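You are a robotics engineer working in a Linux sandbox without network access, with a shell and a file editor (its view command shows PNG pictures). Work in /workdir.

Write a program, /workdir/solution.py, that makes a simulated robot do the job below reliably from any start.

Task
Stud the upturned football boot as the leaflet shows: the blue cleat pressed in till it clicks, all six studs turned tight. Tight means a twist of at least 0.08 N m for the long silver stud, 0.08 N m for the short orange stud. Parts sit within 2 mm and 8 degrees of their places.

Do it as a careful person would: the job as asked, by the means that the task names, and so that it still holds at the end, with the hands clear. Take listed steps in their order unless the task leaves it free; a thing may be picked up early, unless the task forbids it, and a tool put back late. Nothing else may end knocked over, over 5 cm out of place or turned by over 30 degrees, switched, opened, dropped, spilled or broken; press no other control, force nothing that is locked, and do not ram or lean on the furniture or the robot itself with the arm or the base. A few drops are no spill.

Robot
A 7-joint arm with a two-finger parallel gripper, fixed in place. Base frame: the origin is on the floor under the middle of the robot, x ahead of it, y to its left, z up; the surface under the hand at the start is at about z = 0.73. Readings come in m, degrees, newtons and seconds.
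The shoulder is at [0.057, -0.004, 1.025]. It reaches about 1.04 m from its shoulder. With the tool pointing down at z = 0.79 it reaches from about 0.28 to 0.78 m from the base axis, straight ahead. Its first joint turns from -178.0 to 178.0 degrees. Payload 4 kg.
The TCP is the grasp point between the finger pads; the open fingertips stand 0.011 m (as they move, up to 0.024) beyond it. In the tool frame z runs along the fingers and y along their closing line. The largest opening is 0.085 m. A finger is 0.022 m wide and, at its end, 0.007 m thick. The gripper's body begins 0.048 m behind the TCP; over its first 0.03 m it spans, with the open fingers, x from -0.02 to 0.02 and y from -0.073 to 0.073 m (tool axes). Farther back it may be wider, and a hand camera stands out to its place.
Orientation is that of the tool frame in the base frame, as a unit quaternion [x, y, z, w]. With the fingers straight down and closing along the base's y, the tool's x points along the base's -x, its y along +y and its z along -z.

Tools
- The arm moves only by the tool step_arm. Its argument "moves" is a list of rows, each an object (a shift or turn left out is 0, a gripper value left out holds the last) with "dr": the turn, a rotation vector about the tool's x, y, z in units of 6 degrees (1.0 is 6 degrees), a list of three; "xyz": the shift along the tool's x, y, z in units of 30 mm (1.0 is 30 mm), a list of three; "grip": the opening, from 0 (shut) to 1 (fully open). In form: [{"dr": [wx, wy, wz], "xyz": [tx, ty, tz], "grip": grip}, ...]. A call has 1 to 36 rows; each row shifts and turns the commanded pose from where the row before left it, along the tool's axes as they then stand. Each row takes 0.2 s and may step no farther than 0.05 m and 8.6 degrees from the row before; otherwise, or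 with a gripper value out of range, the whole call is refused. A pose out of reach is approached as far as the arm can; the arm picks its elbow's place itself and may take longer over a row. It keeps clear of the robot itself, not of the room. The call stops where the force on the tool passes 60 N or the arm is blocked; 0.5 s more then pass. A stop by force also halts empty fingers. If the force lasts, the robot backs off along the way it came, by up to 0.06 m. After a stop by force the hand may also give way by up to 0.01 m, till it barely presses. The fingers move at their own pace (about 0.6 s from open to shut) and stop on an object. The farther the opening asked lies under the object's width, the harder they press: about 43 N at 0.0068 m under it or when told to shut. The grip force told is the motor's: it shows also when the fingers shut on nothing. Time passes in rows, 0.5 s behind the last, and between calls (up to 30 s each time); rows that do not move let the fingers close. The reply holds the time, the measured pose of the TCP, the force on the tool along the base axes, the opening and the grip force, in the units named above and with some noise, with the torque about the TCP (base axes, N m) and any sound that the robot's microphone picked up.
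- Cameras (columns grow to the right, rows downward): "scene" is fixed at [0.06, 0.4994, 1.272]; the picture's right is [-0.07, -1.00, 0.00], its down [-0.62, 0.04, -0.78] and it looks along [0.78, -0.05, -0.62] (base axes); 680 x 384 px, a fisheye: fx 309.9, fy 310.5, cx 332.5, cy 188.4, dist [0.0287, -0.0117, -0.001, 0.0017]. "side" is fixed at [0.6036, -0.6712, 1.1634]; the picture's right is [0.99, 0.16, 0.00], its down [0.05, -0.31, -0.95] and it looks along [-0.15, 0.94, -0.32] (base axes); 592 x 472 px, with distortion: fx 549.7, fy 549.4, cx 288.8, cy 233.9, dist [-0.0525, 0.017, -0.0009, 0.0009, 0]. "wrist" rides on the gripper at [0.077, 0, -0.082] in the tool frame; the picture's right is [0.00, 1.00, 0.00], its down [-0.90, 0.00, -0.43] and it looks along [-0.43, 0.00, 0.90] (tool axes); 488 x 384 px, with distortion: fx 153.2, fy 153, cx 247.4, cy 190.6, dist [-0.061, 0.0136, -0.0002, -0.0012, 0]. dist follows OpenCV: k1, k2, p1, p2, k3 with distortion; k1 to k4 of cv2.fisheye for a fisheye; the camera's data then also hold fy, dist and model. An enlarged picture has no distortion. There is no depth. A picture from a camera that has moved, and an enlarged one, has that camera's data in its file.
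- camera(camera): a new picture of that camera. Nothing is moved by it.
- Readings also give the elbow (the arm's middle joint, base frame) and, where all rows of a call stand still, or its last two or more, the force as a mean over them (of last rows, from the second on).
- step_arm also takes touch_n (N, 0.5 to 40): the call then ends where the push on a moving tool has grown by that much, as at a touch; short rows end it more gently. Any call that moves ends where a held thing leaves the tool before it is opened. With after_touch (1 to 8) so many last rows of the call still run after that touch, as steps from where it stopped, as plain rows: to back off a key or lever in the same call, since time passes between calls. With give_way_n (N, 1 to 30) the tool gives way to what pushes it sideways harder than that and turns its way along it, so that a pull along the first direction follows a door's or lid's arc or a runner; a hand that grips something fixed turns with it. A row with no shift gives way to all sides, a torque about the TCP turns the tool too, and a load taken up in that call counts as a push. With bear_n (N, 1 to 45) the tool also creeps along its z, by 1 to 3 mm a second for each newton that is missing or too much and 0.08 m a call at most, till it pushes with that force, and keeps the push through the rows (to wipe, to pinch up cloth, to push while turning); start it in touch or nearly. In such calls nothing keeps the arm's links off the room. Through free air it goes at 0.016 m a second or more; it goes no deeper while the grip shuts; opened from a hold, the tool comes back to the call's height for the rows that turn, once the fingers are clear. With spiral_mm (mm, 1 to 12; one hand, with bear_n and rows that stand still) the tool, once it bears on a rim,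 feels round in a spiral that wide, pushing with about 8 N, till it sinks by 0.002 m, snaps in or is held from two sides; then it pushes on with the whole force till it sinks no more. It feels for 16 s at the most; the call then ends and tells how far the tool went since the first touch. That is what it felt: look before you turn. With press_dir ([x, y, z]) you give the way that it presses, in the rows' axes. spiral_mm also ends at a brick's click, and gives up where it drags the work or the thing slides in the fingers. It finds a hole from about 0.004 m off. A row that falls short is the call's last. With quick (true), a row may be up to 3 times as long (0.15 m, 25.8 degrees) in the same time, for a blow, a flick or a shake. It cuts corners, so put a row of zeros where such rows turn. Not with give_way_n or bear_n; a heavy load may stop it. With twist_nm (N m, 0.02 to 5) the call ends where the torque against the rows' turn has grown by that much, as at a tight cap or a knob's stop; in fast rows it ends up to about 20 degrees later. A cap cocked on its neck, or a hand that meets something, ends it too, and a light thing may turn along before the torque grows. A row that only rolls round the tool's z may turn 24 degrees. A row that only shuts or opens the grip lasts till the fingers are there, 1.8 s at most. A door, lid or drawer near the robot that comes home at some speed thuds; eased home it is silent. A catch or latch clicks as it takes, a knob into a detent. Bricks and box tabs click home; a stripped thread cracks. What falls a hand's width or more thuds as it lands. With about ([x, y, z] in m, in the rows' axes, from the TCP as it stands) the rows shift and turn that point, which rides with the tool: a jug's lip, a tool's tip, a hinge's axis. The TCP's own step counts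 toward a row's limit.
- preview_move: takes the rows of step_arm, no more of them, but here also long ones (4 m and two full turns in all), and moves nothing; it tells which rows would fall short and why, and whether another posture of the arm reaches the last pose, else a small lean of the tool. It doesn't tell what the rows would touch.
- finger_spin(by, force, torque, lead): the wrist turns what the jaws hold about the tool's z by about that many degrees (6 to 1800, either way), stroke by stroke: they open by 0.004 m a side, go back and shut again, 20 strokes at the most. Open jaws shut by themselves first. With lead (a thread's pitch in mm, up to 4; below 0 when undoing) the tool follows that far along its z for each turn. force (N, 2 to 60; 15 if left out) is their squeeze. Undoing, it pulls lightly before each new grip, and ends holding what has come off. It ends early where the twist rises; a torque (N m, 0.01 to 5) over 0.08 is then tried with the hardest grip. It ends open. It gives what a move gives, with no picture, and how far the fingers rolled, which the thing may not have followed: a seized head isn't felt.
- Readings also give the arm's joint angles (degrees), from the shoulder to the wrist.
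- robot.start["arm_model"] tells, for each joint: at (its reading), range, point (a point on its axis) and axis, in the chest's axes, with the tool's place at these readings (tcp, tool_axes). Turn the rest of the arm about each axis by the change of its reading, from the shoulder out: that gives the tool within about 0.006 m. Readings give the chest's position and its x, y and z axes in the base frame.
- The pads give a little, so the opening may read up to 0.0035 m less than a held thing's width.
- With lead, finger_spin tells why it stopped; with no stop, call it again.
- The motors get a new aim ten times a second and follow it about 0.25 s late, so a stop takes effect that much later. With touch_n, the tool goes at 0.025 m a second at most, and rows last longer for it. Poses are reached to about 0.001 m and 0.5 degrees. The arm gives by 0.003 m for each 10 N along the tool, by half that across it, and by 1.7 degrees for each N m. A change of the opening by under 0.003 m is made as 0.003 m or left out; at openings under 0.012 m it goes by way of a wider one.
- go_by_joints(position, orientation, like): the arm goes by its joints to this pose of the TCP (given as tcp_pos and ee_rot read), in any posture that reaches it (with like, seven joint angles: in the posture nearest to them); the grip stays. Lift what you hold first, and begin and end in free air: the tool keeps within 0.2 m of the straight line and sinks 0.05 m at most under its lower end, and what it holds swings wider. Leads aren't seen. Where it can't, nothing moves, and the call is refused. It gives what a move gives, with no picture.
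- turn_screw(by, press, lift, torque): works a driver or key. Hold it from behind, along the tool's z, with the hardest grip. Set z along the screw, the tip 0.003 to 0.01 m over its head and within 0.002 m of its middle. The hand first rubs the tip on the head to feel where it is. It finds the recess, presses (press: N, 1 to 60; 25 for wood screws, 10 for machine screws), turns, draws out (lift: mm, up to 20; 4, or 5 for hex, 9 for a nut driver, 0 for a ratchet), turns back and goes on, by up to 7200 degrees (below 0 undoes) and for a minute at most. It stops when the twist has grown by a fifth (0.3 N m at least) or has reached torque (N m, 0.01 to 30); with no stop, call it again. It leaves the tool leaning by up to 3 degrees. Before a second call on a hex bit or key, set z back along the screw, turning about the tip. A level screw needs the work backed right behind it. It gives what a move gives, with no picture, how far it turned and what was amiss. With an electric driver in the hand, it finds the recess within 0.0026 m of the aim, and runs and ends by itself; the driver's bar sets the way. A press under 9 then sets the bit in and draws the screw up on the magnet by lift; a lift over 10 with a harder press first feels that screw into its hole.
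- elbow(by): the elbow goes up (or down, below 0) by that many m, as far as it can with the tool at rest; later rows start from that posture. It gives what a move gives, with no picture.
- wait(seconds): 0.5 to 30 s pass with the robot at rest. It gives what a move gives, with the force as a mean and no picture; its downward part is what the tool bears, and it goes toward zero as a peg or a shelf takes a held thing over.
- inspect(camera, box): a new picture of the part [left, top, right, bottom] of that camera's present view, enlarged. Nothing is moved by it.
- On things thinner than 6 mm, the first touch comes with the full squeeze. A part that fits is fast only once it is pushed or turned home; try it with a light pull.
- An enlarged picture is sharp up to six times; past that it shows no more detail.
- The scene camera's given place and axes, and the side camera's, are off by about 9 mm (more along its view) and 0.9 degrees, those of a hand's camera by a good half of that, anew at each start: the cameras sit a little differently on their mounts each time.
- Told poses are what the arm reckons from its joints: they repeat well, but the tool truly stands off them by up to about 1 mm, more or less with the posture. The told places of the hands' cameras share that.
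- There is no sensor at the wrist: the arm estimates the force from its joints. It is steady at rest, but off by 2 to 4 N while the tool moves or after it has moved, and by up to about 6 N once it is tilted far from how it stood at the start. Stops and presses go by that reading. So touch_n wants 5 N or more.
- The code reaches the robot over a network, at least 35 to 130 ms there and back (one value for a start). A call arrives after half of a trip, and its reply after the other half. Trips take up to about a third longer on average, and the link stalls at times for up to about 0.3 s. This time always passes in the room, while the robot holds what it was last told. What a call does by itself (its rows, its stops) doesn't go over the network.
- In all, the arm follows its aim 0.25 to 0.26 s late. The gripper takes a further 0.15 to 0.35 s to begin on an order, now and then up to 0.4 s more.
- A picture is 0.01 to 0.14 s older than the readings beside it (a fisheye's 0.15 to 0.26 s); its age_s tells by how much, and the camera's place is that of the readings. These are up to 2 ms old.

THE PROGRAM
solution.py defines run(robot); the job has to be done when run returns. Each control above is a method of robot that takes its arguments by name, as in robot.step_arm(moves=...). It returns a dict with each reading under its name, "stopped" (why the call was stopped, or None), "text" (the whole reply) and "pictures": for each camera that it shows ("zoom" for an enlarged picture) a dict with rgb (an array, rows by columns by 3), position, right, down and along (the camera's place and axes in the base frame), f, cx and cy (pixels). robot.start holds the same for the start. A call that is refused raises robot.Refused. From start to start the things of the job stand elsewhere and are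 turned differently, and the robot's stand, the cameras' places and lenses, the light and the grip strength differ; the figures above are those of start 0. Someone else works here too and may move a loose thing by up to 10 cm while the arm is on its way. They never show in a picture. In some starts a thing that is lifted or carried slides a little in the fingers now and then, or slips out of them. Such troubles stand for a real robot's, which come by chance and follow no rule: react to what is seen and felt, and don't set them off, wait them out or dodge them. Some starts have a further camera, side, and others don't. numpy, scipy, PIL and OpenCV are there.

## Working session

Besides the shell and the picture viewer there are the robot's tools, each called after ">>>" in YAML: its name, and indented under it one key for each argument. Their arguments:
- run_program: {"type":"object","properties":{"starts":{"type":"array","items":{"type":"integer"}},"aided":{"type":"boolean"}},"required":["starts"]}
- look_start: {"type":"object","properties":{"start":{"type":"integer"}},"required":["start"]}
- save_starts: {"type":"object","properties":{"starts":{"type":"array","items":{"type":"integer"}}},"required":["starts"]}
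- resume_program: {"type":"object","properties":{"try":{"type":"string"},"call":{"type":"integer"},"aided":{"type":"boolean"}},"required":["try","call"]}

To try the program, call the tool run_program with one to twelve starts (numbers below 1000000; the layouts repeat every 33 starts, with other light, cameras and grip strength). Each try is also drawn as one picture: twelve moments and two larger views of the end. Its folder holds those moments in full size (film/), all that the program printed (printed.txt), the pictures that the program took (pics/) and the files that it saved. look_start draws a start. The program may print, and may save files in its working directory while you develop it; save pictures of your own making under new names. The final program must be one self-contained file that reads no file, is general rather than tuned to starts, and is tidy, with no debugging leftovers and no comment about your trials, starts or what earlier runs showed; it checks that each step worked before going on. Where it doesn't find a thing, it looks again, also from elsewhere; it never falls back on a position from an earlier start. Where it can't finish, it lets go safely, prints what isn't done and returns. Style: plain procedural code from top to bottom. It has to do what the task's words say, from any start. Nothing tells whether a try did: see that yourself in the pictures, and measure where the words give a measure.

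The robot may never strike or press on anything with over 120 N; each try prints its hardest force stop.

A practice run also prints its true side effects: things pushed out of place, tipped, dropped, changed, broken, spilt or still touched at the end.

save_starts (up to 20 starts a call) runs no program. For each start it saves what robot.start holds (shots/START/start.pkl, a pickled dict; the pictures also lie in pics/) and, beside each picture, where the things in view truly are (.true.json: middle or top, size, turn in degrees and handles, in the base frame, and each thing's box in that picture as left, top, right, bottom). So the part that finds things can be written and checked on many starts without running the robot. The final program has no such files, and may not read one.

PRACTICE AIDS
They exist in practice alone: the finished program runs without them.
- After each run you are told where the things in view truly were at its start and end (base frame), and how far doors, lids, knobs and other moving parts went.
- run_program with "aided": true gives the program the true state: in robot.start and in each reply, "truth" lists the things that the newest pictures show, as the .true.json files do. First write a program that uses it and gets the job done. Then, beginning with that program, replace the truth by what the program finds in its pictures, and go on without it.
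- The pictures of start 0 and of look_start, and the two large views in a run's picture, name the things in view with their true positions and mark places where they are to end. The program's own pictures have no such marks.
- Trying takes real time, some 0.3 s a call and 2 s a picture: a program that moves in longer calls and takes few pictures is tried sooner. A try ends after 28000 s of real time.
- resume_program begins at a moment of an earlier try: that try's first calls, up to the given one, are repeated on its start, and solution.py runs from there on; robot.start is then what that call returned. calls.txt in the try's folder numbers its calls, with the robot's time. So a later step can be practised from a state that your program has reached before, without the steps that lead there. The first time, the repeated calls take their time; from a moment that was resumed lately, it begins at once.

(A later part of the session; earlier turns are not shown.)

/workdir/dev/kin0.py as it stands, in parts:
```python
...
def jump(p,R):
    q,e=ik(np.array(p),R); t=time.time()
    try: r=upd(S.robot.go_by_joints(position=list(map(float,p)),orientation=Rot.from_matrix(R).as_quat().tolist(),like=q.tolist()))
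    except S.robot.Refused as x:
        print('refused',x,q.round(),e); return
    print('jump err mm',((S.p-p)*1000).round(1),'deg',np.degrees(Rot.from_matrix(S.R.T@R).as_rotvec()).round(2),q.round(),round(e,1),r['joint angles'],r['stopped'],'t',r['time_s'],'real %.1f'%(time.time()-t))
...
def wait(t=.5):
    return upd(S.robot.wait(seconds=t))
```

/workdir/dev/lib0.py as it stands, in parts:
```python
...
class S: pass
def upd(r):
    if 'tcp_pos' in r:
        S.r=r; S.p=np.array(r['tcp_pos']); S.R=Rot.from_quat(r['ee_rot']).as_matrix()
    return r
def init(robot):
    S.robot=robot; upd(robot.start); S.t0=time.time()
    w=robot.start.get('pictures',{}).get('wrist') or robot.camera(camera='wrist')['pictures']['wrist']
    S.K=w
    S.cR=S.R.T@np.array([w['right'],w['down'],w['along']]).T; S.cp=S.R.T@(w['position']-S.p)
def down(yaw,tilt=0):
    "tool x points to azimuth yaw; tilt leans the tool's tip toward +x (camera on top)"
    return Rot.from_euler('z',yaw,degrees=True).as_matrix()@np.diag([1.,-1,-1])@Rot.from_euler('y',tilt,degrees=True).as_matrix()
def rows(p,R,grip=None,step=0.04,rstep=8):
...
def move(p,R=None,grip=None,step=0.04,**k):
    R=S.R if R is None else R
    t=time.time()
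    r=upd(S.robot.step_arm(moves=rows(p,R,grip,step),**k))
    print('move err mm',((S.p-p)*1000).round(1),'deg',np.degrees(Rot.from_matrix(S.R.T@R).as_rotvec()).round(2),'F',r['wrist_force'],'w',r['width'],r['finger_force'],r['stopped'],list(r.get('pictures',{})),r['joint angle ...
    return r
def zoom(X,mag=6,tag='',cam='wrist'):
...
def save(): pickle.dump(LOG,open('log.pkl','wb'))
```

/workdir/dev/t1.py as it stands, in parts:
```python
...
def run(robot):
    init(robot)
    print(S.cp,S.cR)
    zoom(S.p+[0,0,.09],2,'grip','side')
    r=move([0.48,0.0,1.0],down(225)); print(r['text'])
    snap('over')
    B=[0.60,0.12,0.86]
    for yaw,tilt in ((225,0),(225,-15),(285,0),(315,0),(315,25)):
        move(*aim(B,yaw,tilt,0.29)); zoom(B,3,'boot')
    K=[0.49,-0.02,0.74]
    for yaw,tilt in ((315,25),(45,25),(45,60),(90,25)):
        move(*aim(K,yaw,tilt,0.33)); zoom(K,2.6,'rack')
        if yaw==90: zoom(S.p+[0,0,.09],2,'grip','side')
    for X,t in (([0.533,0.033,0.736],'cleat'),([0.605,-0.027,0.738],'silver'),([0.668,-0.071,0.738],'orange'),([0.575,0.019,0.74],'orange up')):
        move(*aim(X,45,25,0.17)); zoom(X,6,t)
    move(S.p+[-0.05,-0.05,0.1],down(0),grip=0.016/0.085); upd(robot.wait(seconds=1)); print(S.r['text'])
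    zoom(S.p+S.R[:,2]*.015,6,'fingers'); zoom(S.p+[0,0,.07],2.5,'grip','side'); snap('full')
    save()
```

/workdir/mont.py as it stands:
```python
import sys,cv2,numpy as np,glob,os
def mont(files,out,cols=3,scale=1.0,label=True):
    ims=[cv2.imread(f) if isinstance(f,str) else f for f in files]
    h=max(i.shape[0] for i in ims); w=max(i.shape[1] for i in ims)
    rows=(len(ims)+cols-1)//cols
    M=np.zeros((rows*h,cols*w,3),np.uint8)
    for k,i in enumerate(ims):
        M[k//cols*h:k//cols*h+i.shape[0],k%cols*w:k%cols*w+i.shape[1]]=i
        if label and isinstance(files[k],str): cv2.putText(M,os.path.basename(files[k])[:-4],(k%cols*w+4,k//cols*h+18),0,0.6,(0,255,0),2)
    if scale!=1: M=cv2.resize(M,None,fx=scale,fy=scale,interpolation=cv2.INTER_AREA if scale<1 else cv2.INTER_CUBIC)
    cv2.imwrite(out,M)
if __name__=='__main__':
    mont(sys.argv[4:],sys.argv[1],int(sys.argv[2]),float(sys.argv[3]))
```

View /workdir/v/a.png

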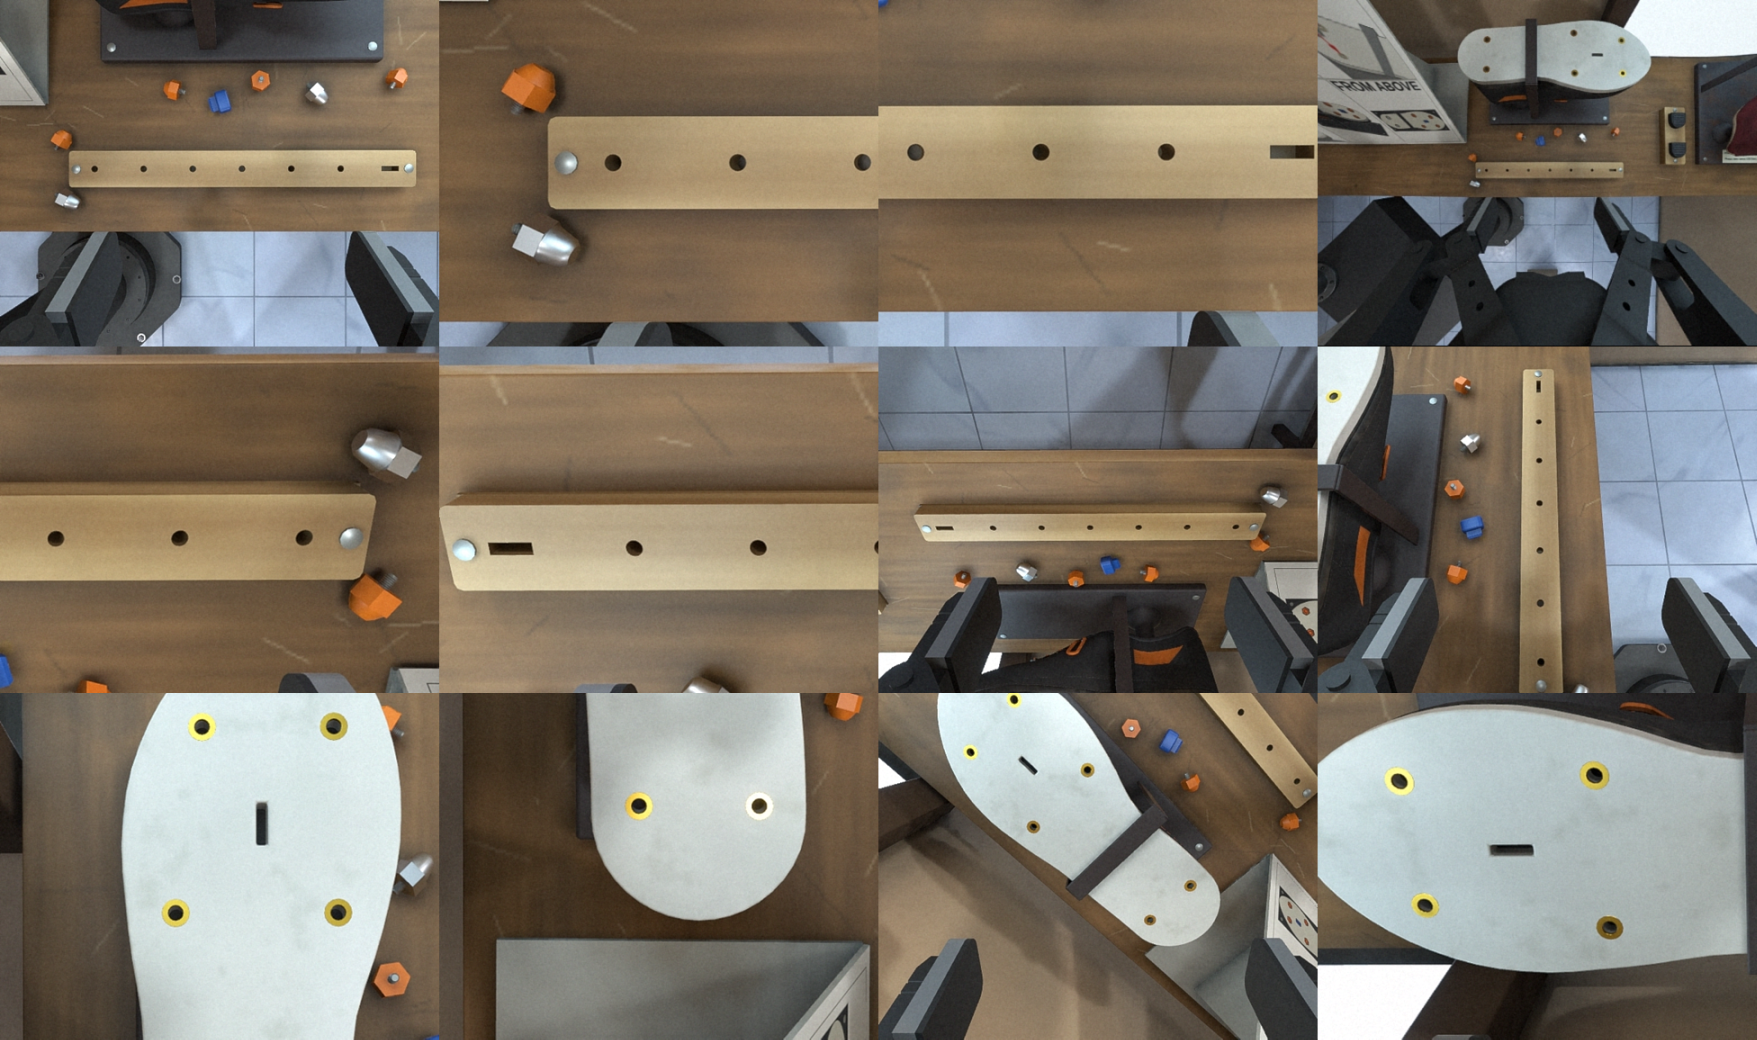

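```bash
cd /workdir; cat > dev/t3.py <<'E'
def run(robot):
    init(robot)
    np.set_printoptions(precision=2,suppress=True,linewidth=200)
    jump([0.45,-0.08,1.05],down(0))
    move([0.45,-0.08,0.9],down(0))
    c=np.zeros(3); p0=S.p.copy(); R0=S.R
    def go(ds,**k):
        nonlocal c
        upd(robot.step_arm(moves=[{'xyz':(np.array(d)/30).tolist()} for d in ds],**k)); c=c+np.sum(ds,0)
        print(ds,k,'err',down(0).T@(S.p-p0)*1000-c,np.degrees(Rot.from_matrix(down(0).T@S.R).as_rotvec()))
    for d in (1.2,2,3,5,10,30):
        for s in (1,1,-1,-1): go([[0,0,s*d]])
    for d in (1.2,2,5):
        for s in (1,1,-1,-1): go([[s*d,0,0]])
    for k in range(6): go([[0.2,0,2*(-1)**k]])
    for k in range(4): go([[0,0.2,2],[0,0,-2]])
    for k in range(4): go([[0,0,5*(-1)**k]],touch_n=6)
    for g in (.5,.4,.3,.25,.2,.18,.1,0):
        r=upd(robot.step_arm(moves=[{'grip':g}])); print(g,r['width'],r['finger_force'],r['time_s'])
        if g in(.5,.3,.2,0): zoom(S.p+S.R[:,2]*.01,4,'f')
    save()
E
cat dev/lib0.py dev/kin0.py dev/t3.py | sed "s/^    print('zoom'.*//" > solution.py
cat > dev/geo.py <<'E'
import pickle,numpy as np,cv2
from scipy.optimize import least_squares
from scipy.spatial.transform import Rotation as Rot
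from scipy import ndimage as ndi
np.set_printoptions(precision=4,suppress=True,linewidth=200)
L=pickle.load(open('/workdir/runs/005_start0/log.pkl','rb'))
def cam(z,c):
    R=np.array([z['right'],z['down'],z['along']]).T
    return z['position']+R@c[:3],R@Rot.from_rotvec(c[3:6]).as_matrix()
def proj(z,X,c):
    p,R=cam(z,c); x=(np.array(X)-p)@R; return x[...,:2]/x[...,2:]*z['f']*(1+c[6])+[z['cx']+c[7],z['cy']+c[8]]
def back(z,u,h,c):
    p,R=cam(z,c); f=z['f']*(1+c[6]); d=R@[(u[0]-z['cx']-c[7])/f,(u[1]-z['cy']-c[8])/f,1]; return p+d*(h-p[2])/d[2]
def blobs(z):
    g=cv2.GaussianBlur(z['rgb'][...,0].astype(np.float32),(0,0),.6); k=int(z['f']/0.3*0.012)|1
    bg=cv2.medianBlur(z['rgb'][...,0].copy(),k+6).astype(np.float32)
    m=(g<0.5*bg)&(bg>110); n,lab,st,ce=cv2.connectedComponentsWithStats(m.astype(np.uint8)); out=[]
    for i in range(1,n):
        a=st[i,4]/(z['f']/300)**2
        if 5<a<90 and st[i,0]>3 and st[i,1]>3 and st[i,0]+st[i,2]<484 and st[i,1]+st[i,3]<381:
            w=ndi.binary_dilation(lab==i,iterations=2)*np.clip((0.65*bg-g)/(0.3*bg),0,1)
            out.append((np.array(ndi.center_of_mass(w))[::-1],a))
    return out
c=np.zeros(9)
if __name__=='__main__':
    P=[]
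    for i,h in((0,.74),(32,.86)):
        for u,a in blobs(L[i]): X=back(L[i],u,h,c); print(i,u,a,X); P.append(X)
    P=np.array(P)
    for it,tol in enumerate((.017,.004,.002)):
        obs=[]
        for i,z in enumerate(L):
            if z['tag']=='over':continue
            for u,a in blobs(z):
                d=[np.linalg.norm(back(z,u,X[2],c)-X) if (X[2]>.8)==(z['tag']=='boot') else 9 for X in P]
                if min(d)<tol: obs.append((i,np.argmin(d),u))
        def f(x): return np.concatenate([(proj(L[i],x[9+3*j:12+3*j],x[:9])-u)/L[i]['f']*300 for i,j,u in obs]+[x[6:9]*[1e5,1,1]])
        s=least_squares(f,np.r_[c,P.ravel()],loss='soft_l1',f_scale=.5,x_scale='jac'); c=s.x[:9]; P=s.x[9:].reshape(-1,3)
        print(len(obs),c,np.sqrt(np.mean(s.fun**2)))
    print(P)
    r=s.fun[:-3].reshape(-1,2); I=np.array([o[0] for o in obs])
    print([(int(i),r[I==i].mean(0).round(2).tolist(),r[I==i].std(0).max().round(2).item()) for i in np.unique(I)])
    pickle.dump((c,P),open('/workdir/dev/geo.pkl','wb'))
E
python3 dev/geo.py
```

```text
0 [104.6545 187.2986] 21.6432449348394 [0.4099 0.0669 0.74  ]
0 [159.0679 187.1879] 21.6432449348394 [0.4427 0.0343 0.74  ]
0 [213.6517 187.1835] 20.921803437011423 [0.4756 0.0016 0.74  ]
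0 [268.406  187.0049] 18.75747894352748 [ 0.5087 -0.0313  0.74  ]
0 [323.1611 186.9394] 23.807569428323344 [ 0.5417 -0.0642  0.74  ]
0 [377.9986 186.9337] 25.250452423979304 [ 0.5749 -0.0972  0.74  ]
0 [433.6632 186.8327] 59.15820282189436 [ 0.6086 -0.1307  0.74  ]
0 [393.6854 259.7742] 14.428829956559602 [ 0.5405 -0.1508  0.74  ]
0 [ 97.8035 260.2494] 20.20036193918344 [0.3619 0.0272 0.74  ]
0 [438.5223 280.1123] 49.77946335013063 [ 0.5554 -0.1902  0.74  ]
32 [244.4805   7.4826] 16.634013751131242 [0.6909 0.0292 0.86  ]
32 [312.265    7.1203] 20.792517188914054 [ 0.6578 -0.0044  0.86  ]
32 [428.2224  12.7443] 32.74821457253963 [ 0.598  -0.0588  0.86  ]
32 [275.2126  57.0512] 54.58035762089939 [0.6514 0.0384 0.86  ]
32 [428.3106  60.062 ] 11.95569738362558 [ 0.5746 -0.0357  0.86  ]
32 [345.5635  88.0852] 17.153826680854095 [0.6015 0.0189 0.86  ]
32 [314.4846 102.6114] 21.312330118636904 [0.6097 0.0413 0.86  ]
32 [231.0528 102.8344] 19.233078399745498 [0.6506 0.0826 0.86  ]
32 [428.3096 107.3824] 10.396258594457027 [ 0.5513 -0.0125  0.86  ]
32 [331.9056 137.5209] 36.38690508059959 [0.5839 0.0499 0.86  ]
32 [428.2574 154.5951] 11.95569738362558 [0.5279 0.0107 0.86  ]
32 [428.3365 201.7286] 11.435884453902728 [0.5046 0.0338 0.86  ]
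32 [428.2812 248.9512] 12.475510313348432 [0.4812 0.0571 0.86  ]
32 [243.2578 273.8096] 16.114200821408392 [0.5602 0.1608 0.86  ]
32 [304.876  273.9672] 14.554762032239838 [0.5297 0.1304 0.86  ]
32 [424.4512 271.6503] 14.554762032239838 [0.4718 0.0701 0.86  ]
32 [469.5448 294.3412] 23.91139476725116 [0.4383 0.059  0.86  ]
209 [-0.0043 -0.001  -0.0138 -0.0024 -0.0096  0.0127  0.     -0.3668 -0.4031] 2.021290495252337
187 [-0.0043  0.0003 -0.0114  0.0018 -0.0094  0.0052  0.     -0.3791 -0.4632] 0.14061787894882397
185 [-0.0043  0.0003 -0.0114  0.0018 -0.0094  0.0052  0.     -0.3932 -0.4823] 0.1338760625471219
[[     0.4039      0.0734      0.7466]
 [     0.4372      0.04        0.7464]
 [     0.4706      0.0064      0.7464]
 [     0.5039     -0.0271      0.7463]
 [     0.5373     -0.0607      0.7463]
 [     0.5707     -0.0942      0.7463]
 [     0.6042     -0.128       0.7461]
 [  3503.748  -12490.1333  -2004.8807]
 [  -843.4366   1809.2553  -9657.263 ]
 [    -0.5248      2.8163      6.0567]
 [     0.6979      0.0309      0.8632]
 [     0.6637     -0.0034      0.8628]
 [     0.6226      1.2435      3.0105]
 [     0.6574      0.0405      0.8624]
 [ -4604.9202 -10212.4481  10479.048 ]
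 [  2336.4827   -383.1671   -601.306 ]
 [     0.6144      0.044       0.863 ]
 [     0.6567      0.0861      0.8631]
 [  1548.9385  -8567.5021    354.702 ]
 [  2767.6624  -1292.5409  -2052.8486]
 [ -4744.5025   2604.5575  -9517.0005]
 [  6333.9209   4309.6398  -1705.9822]
 [ -6743.0327  -6312.8377  -2857.3197]
 [     0.564       0.1671      0.8633]
 [     0.5326      0.1359      0.8632]
 [    -2.2954     -0.9368     -5.4234]
 [     8.6124      2.9827     15.5871]]
[(0, [0.21, 0.13], 0.18), (1, [0.32, 0.09], 0.06), (2, [0.27, 0.09], 0.08), (4, [-0.02, 0.01], 0.08), (5, [-0.01, -0.07], 0.01), (6, [-0.04, -0.11], 0.09), (7, [-0.0, 0.02], 0.05), (8, [-0.02, -0.01], 0.07), (9, [0.04, 0.05], 0.04), (11, [-0.0, 0.07], 0.1), (12, [0.0, 0.1], 0.03), (13, [-0.14, 0.1], 0.13), (15, [-0.09, -0.05], 0.07), (16, [-0.11, 0.03], 0.05), (17, [-0.13, -0.04], 0.03), (19, [0.16, -0.2], 0.09), (20, [0.08, -0.1], 0.01), (21, [0.07, -0.11], 0.03), (22, [-0.07, -0.06], 0.12), (23, [-0.01, -0.07], 0.03), (24, [-0.18, -0.01], 0.05), (25, [0.24, 0.06], 0.09), (26, [0.21, 0.15], 0.02), (27, [0.14, 0.12], 0.06), (29, [-0.27, 0.07], 0.1), (30, [-0.26, 0.06], 0.1), (31, [-0.24, -0.02], 0.01), (32, [-0.01, -0.06], 0.06), (33, [0.05, -0.17], 0.06), (34, [0.08, -0.14], 0.03), (35, [0.06, -0.1], 0.08), (36, [0.03, -0.13], 0.05), (37, [-0.03, -0.1], 0.02), (38, [0.06, 0.11], 0.07), (39, [0.06, 0.1], 0.04), (40, [-0.16, 0.09], 0.01), (41, [-0.03, -0.02], 0.08), (42, [-0.05, -0.09], 0.03), (43, [-0.13, -0.04], 0.06), (44, [-0.18, 0.08], 0.04), (45, [-0.09, 0.07], 0.05), (46, [-0.04, -0.01], 0.01)]
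```

>>> run_program:
  starts: [0]
  aided: true

```text
start 0: the program ran to its end; ended at 63 s after 64 calls; force stops 0; side effects: none; picture: runs/006_start0/film.png
truly, at the start (base frame, m): blue centre cleat middle [0.533, 0.033, 0.736], turned 62.0 degrees; long silver stud middle [0.364, 0.071, 0.738], turned -160.0 degrees; long silver stud middle [0.605, -0.027, 0.738], turned -90.0 degrees; short orange stud middle [0.4, 0.115, 0.738], turned 12.0 degrees; short orange stud middle [0.668, -0.071, 0.738], turned 13.0 degrees; short orange stud middle [0.575, 0.019, 0.74], turned -156.0 degrees; short orange stud middle [0.512, 0.072, 0.738], turned 119.0 degrees; boot leaflet middle [0.334, 0.368, 0.863], turned -45.0 degrees
truly, at the end (base frame, m): blue centre cleat middle [0.533, 0.033, 0.736], turned 62.0 degrees; long silver stud middle [0.364, 0.071, 0.738], turned -160.0 degrees; long silver stud middle [0.605, -0.027, 0.738], turned -90.0 degrees; short orange stud middle [0.4, 0.115, 0.738], turned 12.0 degrees; short orange stud middle [0.668, -0.071, 0.738], turned 13.0 degrees; short orange stud middle [0.575, 0.019, 0.74], turned -156.0 degrees; short orange stud middle [0.512, 0.072, 0.738], turned 119.0 degrees; black heel tip middle [0.736, -0.197, 0.745], turned 45.0 degrees; black heel tip middle [0.783, -0.151, 0.745], turned 45.0 degrees; worn heel tip middle [0.828, -0.273, 0.87], turned 45.0 degrees
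  0.4 -0.4] [ 0.11 -0.11  0.23]
[[0, 0, -3]] {} err [ 0.4  0.3 -0.4] [ 0.11 -0.11  0.23]
[[0, 0, 5]] {} err [ 0.5  0.3 -0.7] [ 0.11 -0.11  0.23]
[[0, 0, 5]] {} err [ 0.5  0.5 -0.5] [ 0.11 -0.11  0.34]
[[0, 0, -5]] {} err [ 0.4  0.4 -0.9] [0.11 0.   0.23]
[[0, 0, -5]] {} err [-0.2  0.3 -0.8] [ 0.11 -0.11  0.23]
[[0, 0, 10]] {} err [-0.1  0.4 -0.3] [ 0.11 -0.23  0.23]
[[0, 0, 10]] {} err [ 0.4  0.5 -0.8] [ 0.11 -0.11  0.23]
[[0, 0, -10]] {} err [-0.5  0.4 -0.5] [ 0.11 -0.11  0.23]
[[0, 0, -10]] {} err [ 0.   0.4 -0.7] [0.11 0.   0.23]
[[0, 0, 30]] {} err [-0.2  0.6 -0.2] [ 0.11 -0.23  0.23]
[[0, 0, 30]] {} err [0.2 0.3 0.2] [ 0.11 -0.23  0.23]
[[0, 0, -30]] {} err [ 0.3 -0.3 -1.2] [0.11 0.   0.34]
[[0, 0, -30]] {} err [ 0.7  0.3 -0.8] [0.11 0.   0.34]
[[1.2, 0, 0]] {} err [ 0.4  0.3 -0.4] [ 0.11 -0.11  0.23]
[[1.2, 0, 0]] {} err [ 0.   0.3 -0.3] [ 0.11 -0.11  0.23]
[[-1.2, 0, 0]] {} err [ 0.4  0.3 -0.4] [ 0.11 -0.11  0.23]
[[-1.2, 0, 0]] {} err [ 0.7  0.2 -0.5] [ 0.11 -0.11  0.23]
[[2, 0, 0]] {} err [-0.1  0.4 -0.7] [ 0.11 -0.11  0.23]
[[2, 0, 0]] {} err [ 0.1  0.4 -0.4] [ 0.11 -0.11  0.23]
[[-2, 0, 0]] {} err [ 0.4  0.4 -0.5] [ 0.11 -0.11  0.23]
[[-2, 0, 0]] {} err [-0.2  0.3 -0.4] [ 0.11 -0.11  0.34]
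[[5, 0, 0]] {} err [ 0.5 -0.4 -0.5] [ 0.11 -0.11  0.23]
[[5, 0, 0]] {} err [ 0.8  0.1 -0.8] [ 0.11 -0.11  0.23]
[[-5, 0, 0]] {} err [ 0.  -0.3 -0.5] [ 0.11 -0.11  0.34]
[[-5, 0, 0]] {} err [ 0.8  0.5 -0.3] [0.11 0.   0.34]
[[0.2, 0, 2]] {} err [ 0.4  0.2 -0.1] [ 0.11 -0.11  0.23]
[[0.2, 0, -2]] {} err [ 0.4  0.6 -0.7] [ 0.11 -0.11  0.23]
[[0.2, 0, 2]] {} err [-0.   0.4 -0.4] [ 0.11 -0.11  0.23]
[[0.2, 0, -2]] {} err [-0.1  0.4 -0.7] [ 0.11 -0.11  0.23]
[[0.2, 0, 2]] {} err [ 0.7  0.6 -0.3] [ 0.11 -0.11  0.23]
[[0.2, 0, -2]] {} err [ 0.8  0.6 -0.8] [ 0.11 -0.11  0.23]
[[0, 0.2, 2], [0, 0, -2]] {} err [ 0.7  0.5 -0.2] [ 0.11 -0.11  0.23]
[[0, 0.2, 2], [0, 0, -2]] {} err [-0.1  0.2  0. ] [ 0.11 -0.11  0.23]
[[0, 0.2, 2], [0, 0, -2]] {} err [ 0.1  0.  -0.2] [ 0.11 -0.11  0.23]
[[0, 0.2, 2], [0, 0, -2]] {} err [ 0.2 -0.2 -0.3] [ 0.11 -0.11  0.23]
[[0, 0, 5]] {'touch_n': 6} err [ 0.7 -0.2 -0.5] [ 0.11 -0.11  0.23]
[[0, 0, -5]] {'touch_n': 6} err [ 0.8 -0.2 -0.9] [0.11 0.   0.23]
[[0, 0, 5]] {'touch_n': 6} err [-0.  -0.  -0.1] [ 0.11 -0.11  0.23]
[[0, 0, -5]] {'touch_n': 6} err [ 0.6 -0.  -1.2] [0.11 0.   0.23]
0.5 0.0428 0.0 54.5
0.4 0.0336 0.0 56.0
0.3 0.0255 0.0 57.2
0.25 0.0216 0.0 58.6
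0.2 0.0168 0.1 59.7
0.18 0.0168 0.1 60.7
0.1 0.0092 0.0 61.7
0 0.0 31.0 63.0
```

```bash
cd /workdir; cat > dev/geo2.py <<'E'
from geo import *
import sys; sys.path.insert(0,'/workdir')
from mont import mont
c,P=pickle.load(open('/workdir/dev/geo.pkl','rb'))
u=P[6]-P[0];u[2]=0;u/=np.linalg.norm(u); v=np.array([-u[1],u[0],0]); O=P[3].copy();O[2]=0
print(np.degrees(np.arctan2(u[1],u[0])))
B=np.array([u,v,[0,0,1]])
print((P[[0,1,2,3,4,5,6,13,10,11,16,17,23,24]]-O)@B.T*1000); print('robot',(np.array([.06,0,0])-O)@B.T)
def ortho(z,C,w,h,res,ax=u,grid=.01):
    ay=np.array([-ax[1],ax[0],0]); xs=np.arange(-w/2,w/2,res); ys=np.arange(h/2,-h/2,-res)
    X=np.array(C)+xs[None,:,None]*ax+ys[:,None,None]*ay
    if 'dist' in z:
        p,R=cam(z,c); x=((X-p)@R).reshape(-1,3)
        U=cv2.projectPoints(x,np.zeros(3),np.zeros(3),np.array([[z['f'],0,z['cx']-.5],[0,z['fy'],z['cy']-.5],[0,0,1]]),z['dist'])[0].reshape(*X.shape[:2],2)
    else: U=proj(z,X,c)
    im=cv2.remap(z['rgb'][...,::-1],U.astype(np.float32),None,cv2.INTER_CUBIC); g=im.copy()
    for k in range(-60,60):
        x=int(round((k*grid+w/2)/res)); y=int(round((h/2-k*grid)/res)); col=(0,255,255) if k%5==0 else (255,255,255)
        cv2.line(g,(x,0),(x,3000),col); cv2.line(g,(0,y),(3000,y),col)
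        if k%5==0:
            for I in(im,g): cv2.putText(I,'%g'%(k*grid*1000),(x+2,12),0,.45,(0,255,0)); cv2.putText(I,'%g'%(k*grid*1000),(0,y-2),0,.45,(0,255,0))
    return cv2.addWeighted(im,.75,g,.25,0)
if __name__=='__main__':
    L4=pickle.load(open('/workdir/runs/004_start0/log.pkl','rb')); Z={z['tag']:z for z in L4}
    def ax(d): return np.array([np.cos(np.radians(d)),np.sin(np.radians(d)),0])
    ims=[ortho(Z['cleat'],[0.533,0.033,0.738],.034,.034,.00007,ax(-28),.002),ortho(Z['silver'],[0.605,-0.027,0.738],.034,.034,.00007,ax(-90),.002),ortho(Z['orange'],[0.668,-0.071,0.738],.034,.034,.00007,ax(13),.002),
     ortho(Z['orange up'],[0.575,0.019,0.75],.034,.034,.00007,u,.002),ortho(L[1],P[0],.034,.034,.00007,u,.002),ortho(L[21],P[6],.034,.034,.00007,u,.002),ortho(L[33],P[13],.034,.034,.00007,u,.002),ortho(L[33],P[16],.034,.034,.00007,u,.002)]
    mont(ims,'/workdir/v/a.png',4)
    mont([ortho(L[3],O+[0,0,.73]+v*.1,.9,.4,.0006,u,.02),ortho(L[3],O+[0,0,.863]+v*.2,.9,.2,.0006,u,.02)],'/workdir/v/b.png',1)
E
cd dev; python3 geo2.py
```

```text
-45.15000073376698
[[-141.7551   -0.0025  746.6163]
 [ -94.5843    0.0198  746.3966]
 [ -47.2747    0.0156  746.3864]
 [   0.        0.      746.2993]
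 [  47.3606   -0.0315  746.2575]
 [  94.6944   -0.0366  746.2819]
 [ 142.2687   -0.0025  746.1312]
 [  60.3658  156.4773  862.4082]
 [  95.6767  178.4263  863.2416]
 [  95.8865  130.0117  862.8007]
 [  27.5249  128.4845  863.0329]
 [  27.5189  188.2031  863.0771]
 [ -95.2463  179.5339  863.3175]
 [ -95.2873  135.2889  863.1513]]
robot [-0.3323 -0.2956  0.    ]
```

View /workdir/v/a.png

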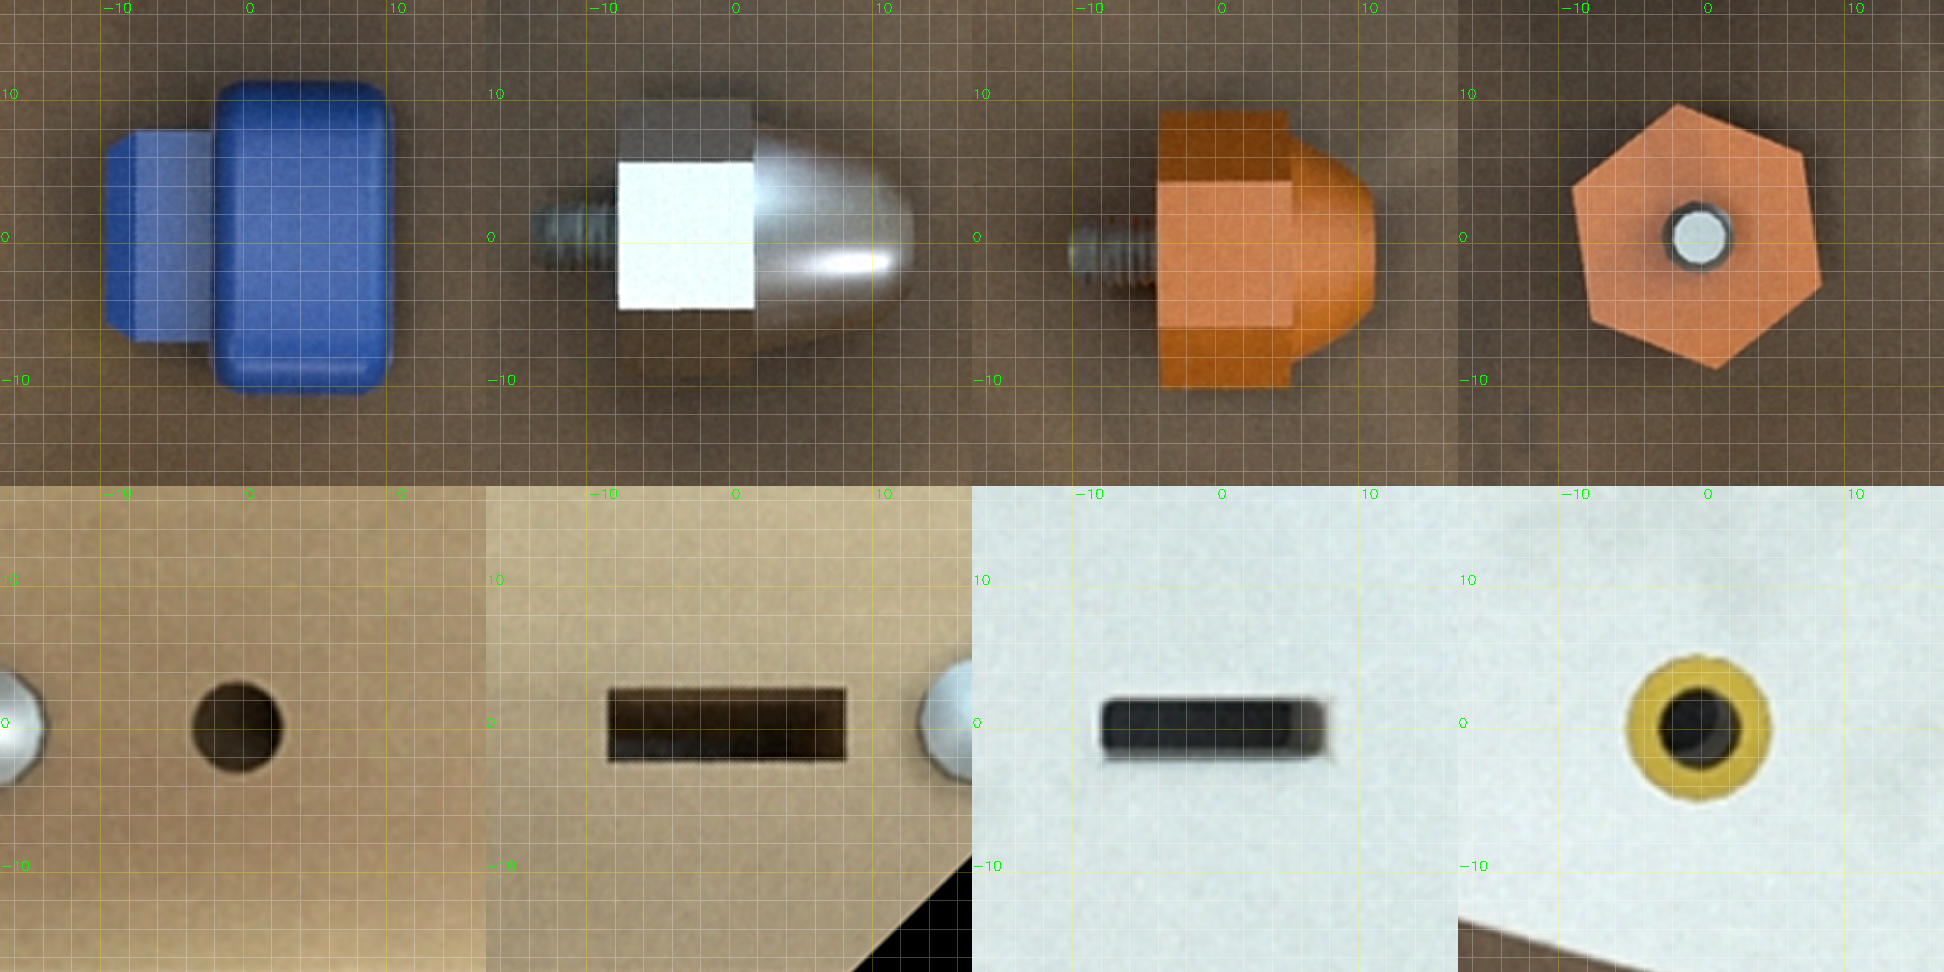

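View /workdir/v/b.png

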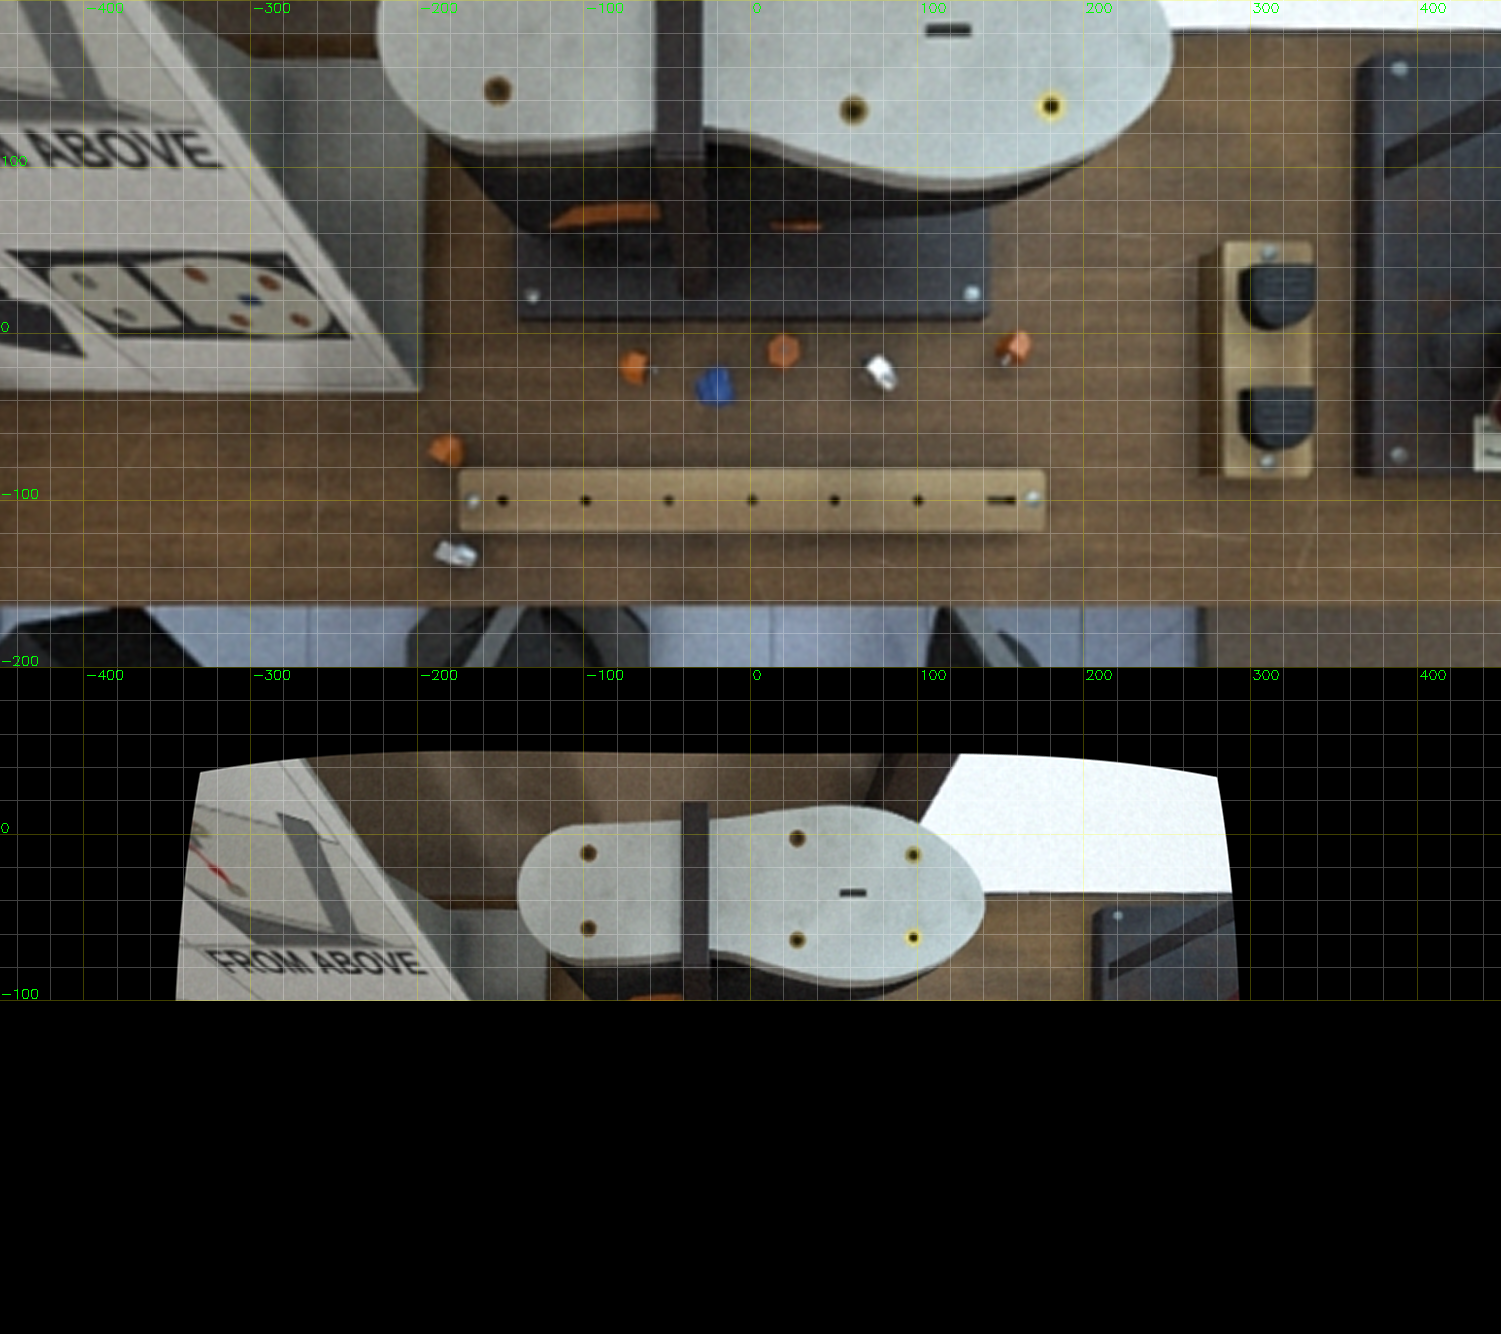

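```bash
cd /workdir; cat > dev/man0.py <<'E'
np.set_printoptions(precision=4,suppress=True,linewidth=200)
def az(d): return np.array([np.cos(np.radians(d)),np.sin(np.radians(d)),0])
U=az(-45.15);V=az(44.85);Z=np.array([0,0,1.]);O=np.array([0.5039,-0.0271,0.73])
TIP=0.0243
def init2(robot):
    init(robot); S.cp=S.cp+S.cR@[-0.0043,0.0003,-0.0114]; S.cR=S.cR@Rot.from_rotvec([0.0018,-0.0094,0.0052]).as_matrix()
    S.c=S.p.copy(); S.C=S.R.copy(); S.side=robot.camera(camera='side')['pictures']['side']
def extra(r):
    return ' | '.join(l for l in r['text'].split('\n') if not l.startswith(('time_s','tcp_pos','ee_rot','wrist_f','width','finger_f','joint','elbow','chest')))
def rep(tag,r):
    upd(r); print(tag,'err',((S.p-S.c)*1000).round(1),'F',r['wrist_force'],'w',r['width'],r['finger_force'],'j',np.round(r['joint angles']),'t',r['time_s'],extra(r))
    return r
def go(tip,R=None,w=None,step=.04,tag='go',**k):
    R=S.C if R is None else R; p=np.array(tip)-R[:,2]*TIP
    S.p,S.R=S.c,S.C; m=rows(p,R,None if w is None else w/.085,step); S.c,S.C=p,R
    r=rep(tag,S.robot.step_arm(moves=m,**k))
    if r['stopped']: S.c,S.C=S.p,S.R
    return r
def tip(): return S.c+S.C[:,2]*TIP
def grip(w): return rep('grip',S.robot.step_arm(moves=[{'grip':w/.085}]))
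def pics(): zoom(tip(),6); zoom(tip()+[0,0,.01],6,cam='side')
E
cat > dev/t4.py <<'E'
def run(robot):
    init2(robot)
    jump([0.45,-0.1,1.05],down(0)); S.c=np.array([0.45,-0.1,1.05]); S.C=down(0)
    st=O+U*.21-V*.01
    go(st+Z*.03,down(-60),.018); go(st+Z*.004); go(st-Z*.006,step=.0005,touch_n=5,tag='touch'); print(S.p)
    rep('wait',robot.wait(seconds=.5)); go(st+Z*.03)
    h=np.array([0.668,-0.071,0.738])+az(13)*.0004-az(103)*.0005
    go(h+Z*.03,down(13,20),.03); go(h-Z*.003); grip(0); pics(); go(h+Z*.03)
    h=st+Z*.008
    go(h+Z*.03,down(-75,20)); go(h-Z*.0025); grip(.03); go(h+Z*.03); pics()
    R=down(-75,-15); a=-az(-75)
    t=h-Z*.004-a*.0055
    go(t+Z*.03,R); go(t); grip(0); pics()
    end=R.T@(h+a*.0102-t); print(end)
    go(t+Z*.05)
    hole=O+U*.0947+Z*.0163
    R=down(20,75)
    go(hole+Z*.05-R@end,down(20,30)); go(hole+Z*.03-R@end,R); go(hole+Z*.002-R@end); pics(); zoom(tip()-R[:,2]*.08,2,cam='side')
    go(hole-Z*.004-R@end,step=.001,touch_n=6,tag='in'); pics(); grip(.03); pics(); go(tip()-R[:,2]*.03+Z*.01); go(tip()+Z*.03)
    go(hole+Z*.04,down(-10)); pics()
    save()
E
cat dev/lib0.py dev/kin0.py dev/man0.py dev/t4.py | sed "s/^    print('zoom'.*//" > solution.py
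```

```text
(no output)
```

>>> run_program:
  starts: [0]
  aided: true

```text
start 0: the program ran to its end; ended at 52 s after 42 calls; force stops 0; side effects: none; picture: runs/007_start0/film.png
truly, at the start (base frame, m): blue centre cleat middle [0.533, 0.033, 0.736], turned 62.0 degrees; long silver stud middle [0.364, 0.071, 0.738], turned -160.0 degrees; long silver stud middle [0.605, -0.027, 0.738], turned -90.0 degrees; short orange stud middle [0.4, 0.115, 0.738], turned 12.0 degrees; short orange stud middle [0.668, -0.071, 0.738], turned 13.0 degrees; short orange stud middle [0.575, 0.019, 0.74], turned -156.0 degrees; short orange stud middle [0.512, 0.072, 0.738], turned 119.0 degrees; boot leaflet middle [0.334, 0.368, 0.863], turned -45.0 degrees
truly, at the end (base frame, m): blue centre cleat middle [0.533, 0.033, 0.736], turned 62.0 degrees; long silver stud middle [0.364, 0.071, 0.738], turned -160.0 degrees; long silver stud middle [0.605, -0.027, 0.738], turned -90.0 degrees; short orange stud middle [0.4, 0.115, 0.738], turned 12.0 degrees; short orange stud middle [0.558, -0.093, 0.754], turned -36.0 degrees; short orange stud middle [0.575, 0.019, 0.74], turned -156.0 degrees; short orange stud middle [0.512, 0.072, 0.738], turned 119.0 degrees; black heel tip middle [0.736, -0.197, 0.745], turned 45.0 degrees; black heel tip middle [0.783, -0.151, 0.745], turned 45.0 degrees; worn heel tip middle [0.901, -0.346, 0.87], turned 45.0 degrees
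04]
go err [-0.9  0.4 -1.1] F [-0.8, 0.7, -0.2] w 0.0161 42.5 j [ 12.  55.  37.  82. -17.  41. -54.] t 27.5 wrist_torque: [-0.17, -0.15, -0.04]
go err [-0.5 -0.1 -0.4] F [-0.4, -1.1, 2.3] w 0.0161 42.7 j [ 12.  58.  36.  83. -18.  38. -54.] t 28.4 wrist_torque: [0.17, -0.06, -0.05]
grip err [-1.1  0.  -1.3] F [-0.8, -1.4, 1.1] w 0.0299 0.1 j [ 12.  58.  36.  83. -18.  38. -54.] t 29.6 mean force: [-0.82, -1.25, 1.66] | wrist_torque: [0.26, -0.13, -0.1]
go err [-1.1  0.1 -1.2] F [-0.5, -0.4, -0.5] w 0.0299 0.1 j [ 12.  55.  37.  82. -17.  41. -54.] t 30.5 wrist_torque: [0.06, -0.14, -0.16]
go err [-0.3  0.7 -1. ] F [-1.7, 2.4, 2.4] w 0.0299 0.1 j [-17.  64.  19.  50. -29.  80. -39.] t 32.5 wrist_torque: [-0.45, -0.39, 0.06]
go err [-0.4  0.3 -0.4] F [-1.4, 2.5, 2.3] w 0.0299 0.0 j [-17.  67.  19.  50. -29.  77. -38.] t 33.3 wrist_torque: [-0.45, -0.1, 0.07]
grip err [-0.9  0.2 -1.1] F [-0.9, 3.1, 2.9] w 0.0184 43.2 j [-17.  67.  19.  51. -29.  77. -38.] t 34.6 mean force: [-0.92, 3.11, 2.61] | wrist_torque: [-0.53, -0.09, 0.06]
[-0.0162 -0.      0.0002]
go err [-1.3  0.  -1.1] F [-0.7, 3.2, 1.4] w 0.0184 42.7 j [-17.  63.  19.  49. -28.  82. -40.] t 35.9 wrist_torque: [-0.33, -0.13, 0.01]
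go err [-1.4  0.  -1. ] F [-0.6, 1.4, 0.6] w 0.0163 42.9 j [-45.  38. -31. 116. -14.   7.  57.] t 39.2 wrist_torque: [-0.24, -0.12, -0.2]
go err [-0.8 -1.  -0.4] F [-0.1, -0.4, 1.0] w 0.0163 43.0 j [-89.  98. -59. 128.  30. -24.  79.] t 41.2 wrist_torque: [-0.14, -0.06, 0.15]
go err [-0.7 -0.3 -0.5] F [-0.7, -1.7, 3.1] w 0.0163 42.5 j [-90. 102. -58. 126.  33. -23.  80.] t 42.1 wrist_torque: [-0.13, 0.27, 0.12]
in err [-0.7 -0.   3.8] F [-0.6, -1.7, 3.2] w 0.0163 42.9 j [-90. 102. -57. 126.  33. -23.  80.] t 44.6 wrist_torque: [-0.12, 0.31, 0.1] | stopped in row 7: the force on the tool changed by as much as was asked; the commanded pose now lies on the row's line, as far along as the tool got
grip err [-0.1  0.3  0. ] F [-0.8, -1.2, 2.6] w 0.0299 0.0 j [-90. 102. -57. 126.  33. -23.  80.] t 46.1 mean force: [-0.8, -1.52, 2.86] | wrist_torque: [-0.13, 0.34, 0.08]
go err [-0.7 -0.2  0.3] F [-2.2, -1.1, -0.2] w 0.0299 0.1 j [-95. 100. -57. 129.  34. -21.  80.] t 47.3 wrist_torque: [-0.09, -0.17, -0.23]
go err [-0.8  0.  -0.2] F [-1.4, -0.7, -2.2] w 0.0299 0.0 j [-94.  95. -59. 132.  31. -22.  78.] t 48.2 wrist_torque: [0.02, -0.36, -0.05]
go err [ 0.2 -0.5  0.8] F [-3.1, 2.1, 2.3] w 0.0299 0.1 j [ -2.  43.  15.  90. -14.  48.  11.] t 51.1 wrist_torque: [-0.21, -0.57, -0.08]
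```

```bash
cd /workdir; R=$(ls -d runs/* | tail -1); head -14 $R/printed.txt; python3 mont.py v/a.png 5 0.6 $R/pics/*zoom*.png
```

```text
jump err mm [-0.3 -0.1  0.4] deg [0.   0.23 0.23] [-15.  13.  -0.  90.  -0.  76.  15.] 0.0 [-16.6, 13.5, -2.7, 90.1, 0.7, 76.5, 14.1] None t 7.6 real 3.4
go err [ 0.8 -0.1  0.7] F [-1.5, 2.4, 0.9] w 0.0177 0.2 j [-11.  56.  13.  67. -13.  58. -35.] t 10.8 wrist_torque: [-0.44, -0.21, -0.17]
go err [0.2 0.2 1.1] F [-0.9, 0.2, 1.3] w 0.0177 0.0 j [-11.  58.  13.  68. -13.  56. -34.] t 11.8 wrist_torque: [-0.1, -0.19, -0.04]
touch err [ 0.7 -0.2  5.8] F [-0.2, 0.2, 4.3] w 0.0177 0.0 j [-11.  58.  13.  68. -13.  55. -34.] t 15.5 wrist_torque: [-0.17, -0.14, 0.08] | stopped in row 15: the force on the tool changed by as much as was asked; the commanded pose now lies on the row's line, as far along as the tool got
[ 0.6456 -0.1832  0.7541]
wait err [0. 0. 0.] F [-0.7, 0.0, 3.5] w 0.0177 0.0 j [-11.  58.  13.  68. -13.  55. -34.] t 16.6 mean force: [-0.34, 0.02, 3.74] | wrist_torque: [-0.13, -0.19, 0.08]
go err [-0.6  0.2 -0.3] F [0.3, 1.4, 0.7] w 0.0177 0.1 j [-11.  56.  13.  68. -13.  58. -34.] t 17.5 wrist_torque: [-0.25, 0.13, -0.13]
go err [-0.2 -0.1 -0.9] F [-0.4, 0.9, 1.4] w 0.0297 0.1 j [-19.  47. -13.  93.   4.  23.  22.] t 20.9 wrist_torque: [-0.3, -0.05, -0.04]
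go err [-1.6 -0.9 -1.6] F [-1.7, -1.6, 2.0] w 0.0297 0.0 j [-19.  50. -13.  94.   4.  19.  22.] t 21.8 wrist_torque: [-0.05, 0.3, 0.09]
grip err [-0.1  0.2 -0. ] F [-0.3, -0.4, 1.6] w 0.0184 42.8 j [-19.  50. -13.  94.   4.  18.  22.] t 23.0 mean force: [-1.09, -1.45, 1.03] | wrist_torque: [-0.07, 0.01, -0.03]
go err [-1.1  0.7 -1. ] F [-0.8, -0.4, 1.5] w 0.0163 42.5 j [-20.  47. -13.  93.   4.  22.  22.] t 24.3 wrist_torque: [-0.04, -0.08, 0.04]
go err [-0.9  0.4 -1.1] F [-0.8, 0.7, -0.2] w 0.0161 42.5 j [ 12.  55.  37.  82. -17.  41. -54.] t 27.5 wrist_torque: [-0.17, -0.15, -0.04]
go err [-0.5 -0.1 -0.4] F [-0.4, -1.1, 2.3] w 0.0161 42.7 j [ 12.  58.  36.  83. -18.  38. -54.] t 28.4 wrist_torque: [0.17, -0.06, -0.05]
grip err [-1.1  0.  -1.3] F [-0.8, -1.4, 1.1] w 0.0299 0.1 j [ 12.  58.  36.  83. -18.  38. -54.] t 29.6 mean force: [-0.82, -1.25, 1.66] | wrist_torque: [0.26, -0.13, -0.1]
```

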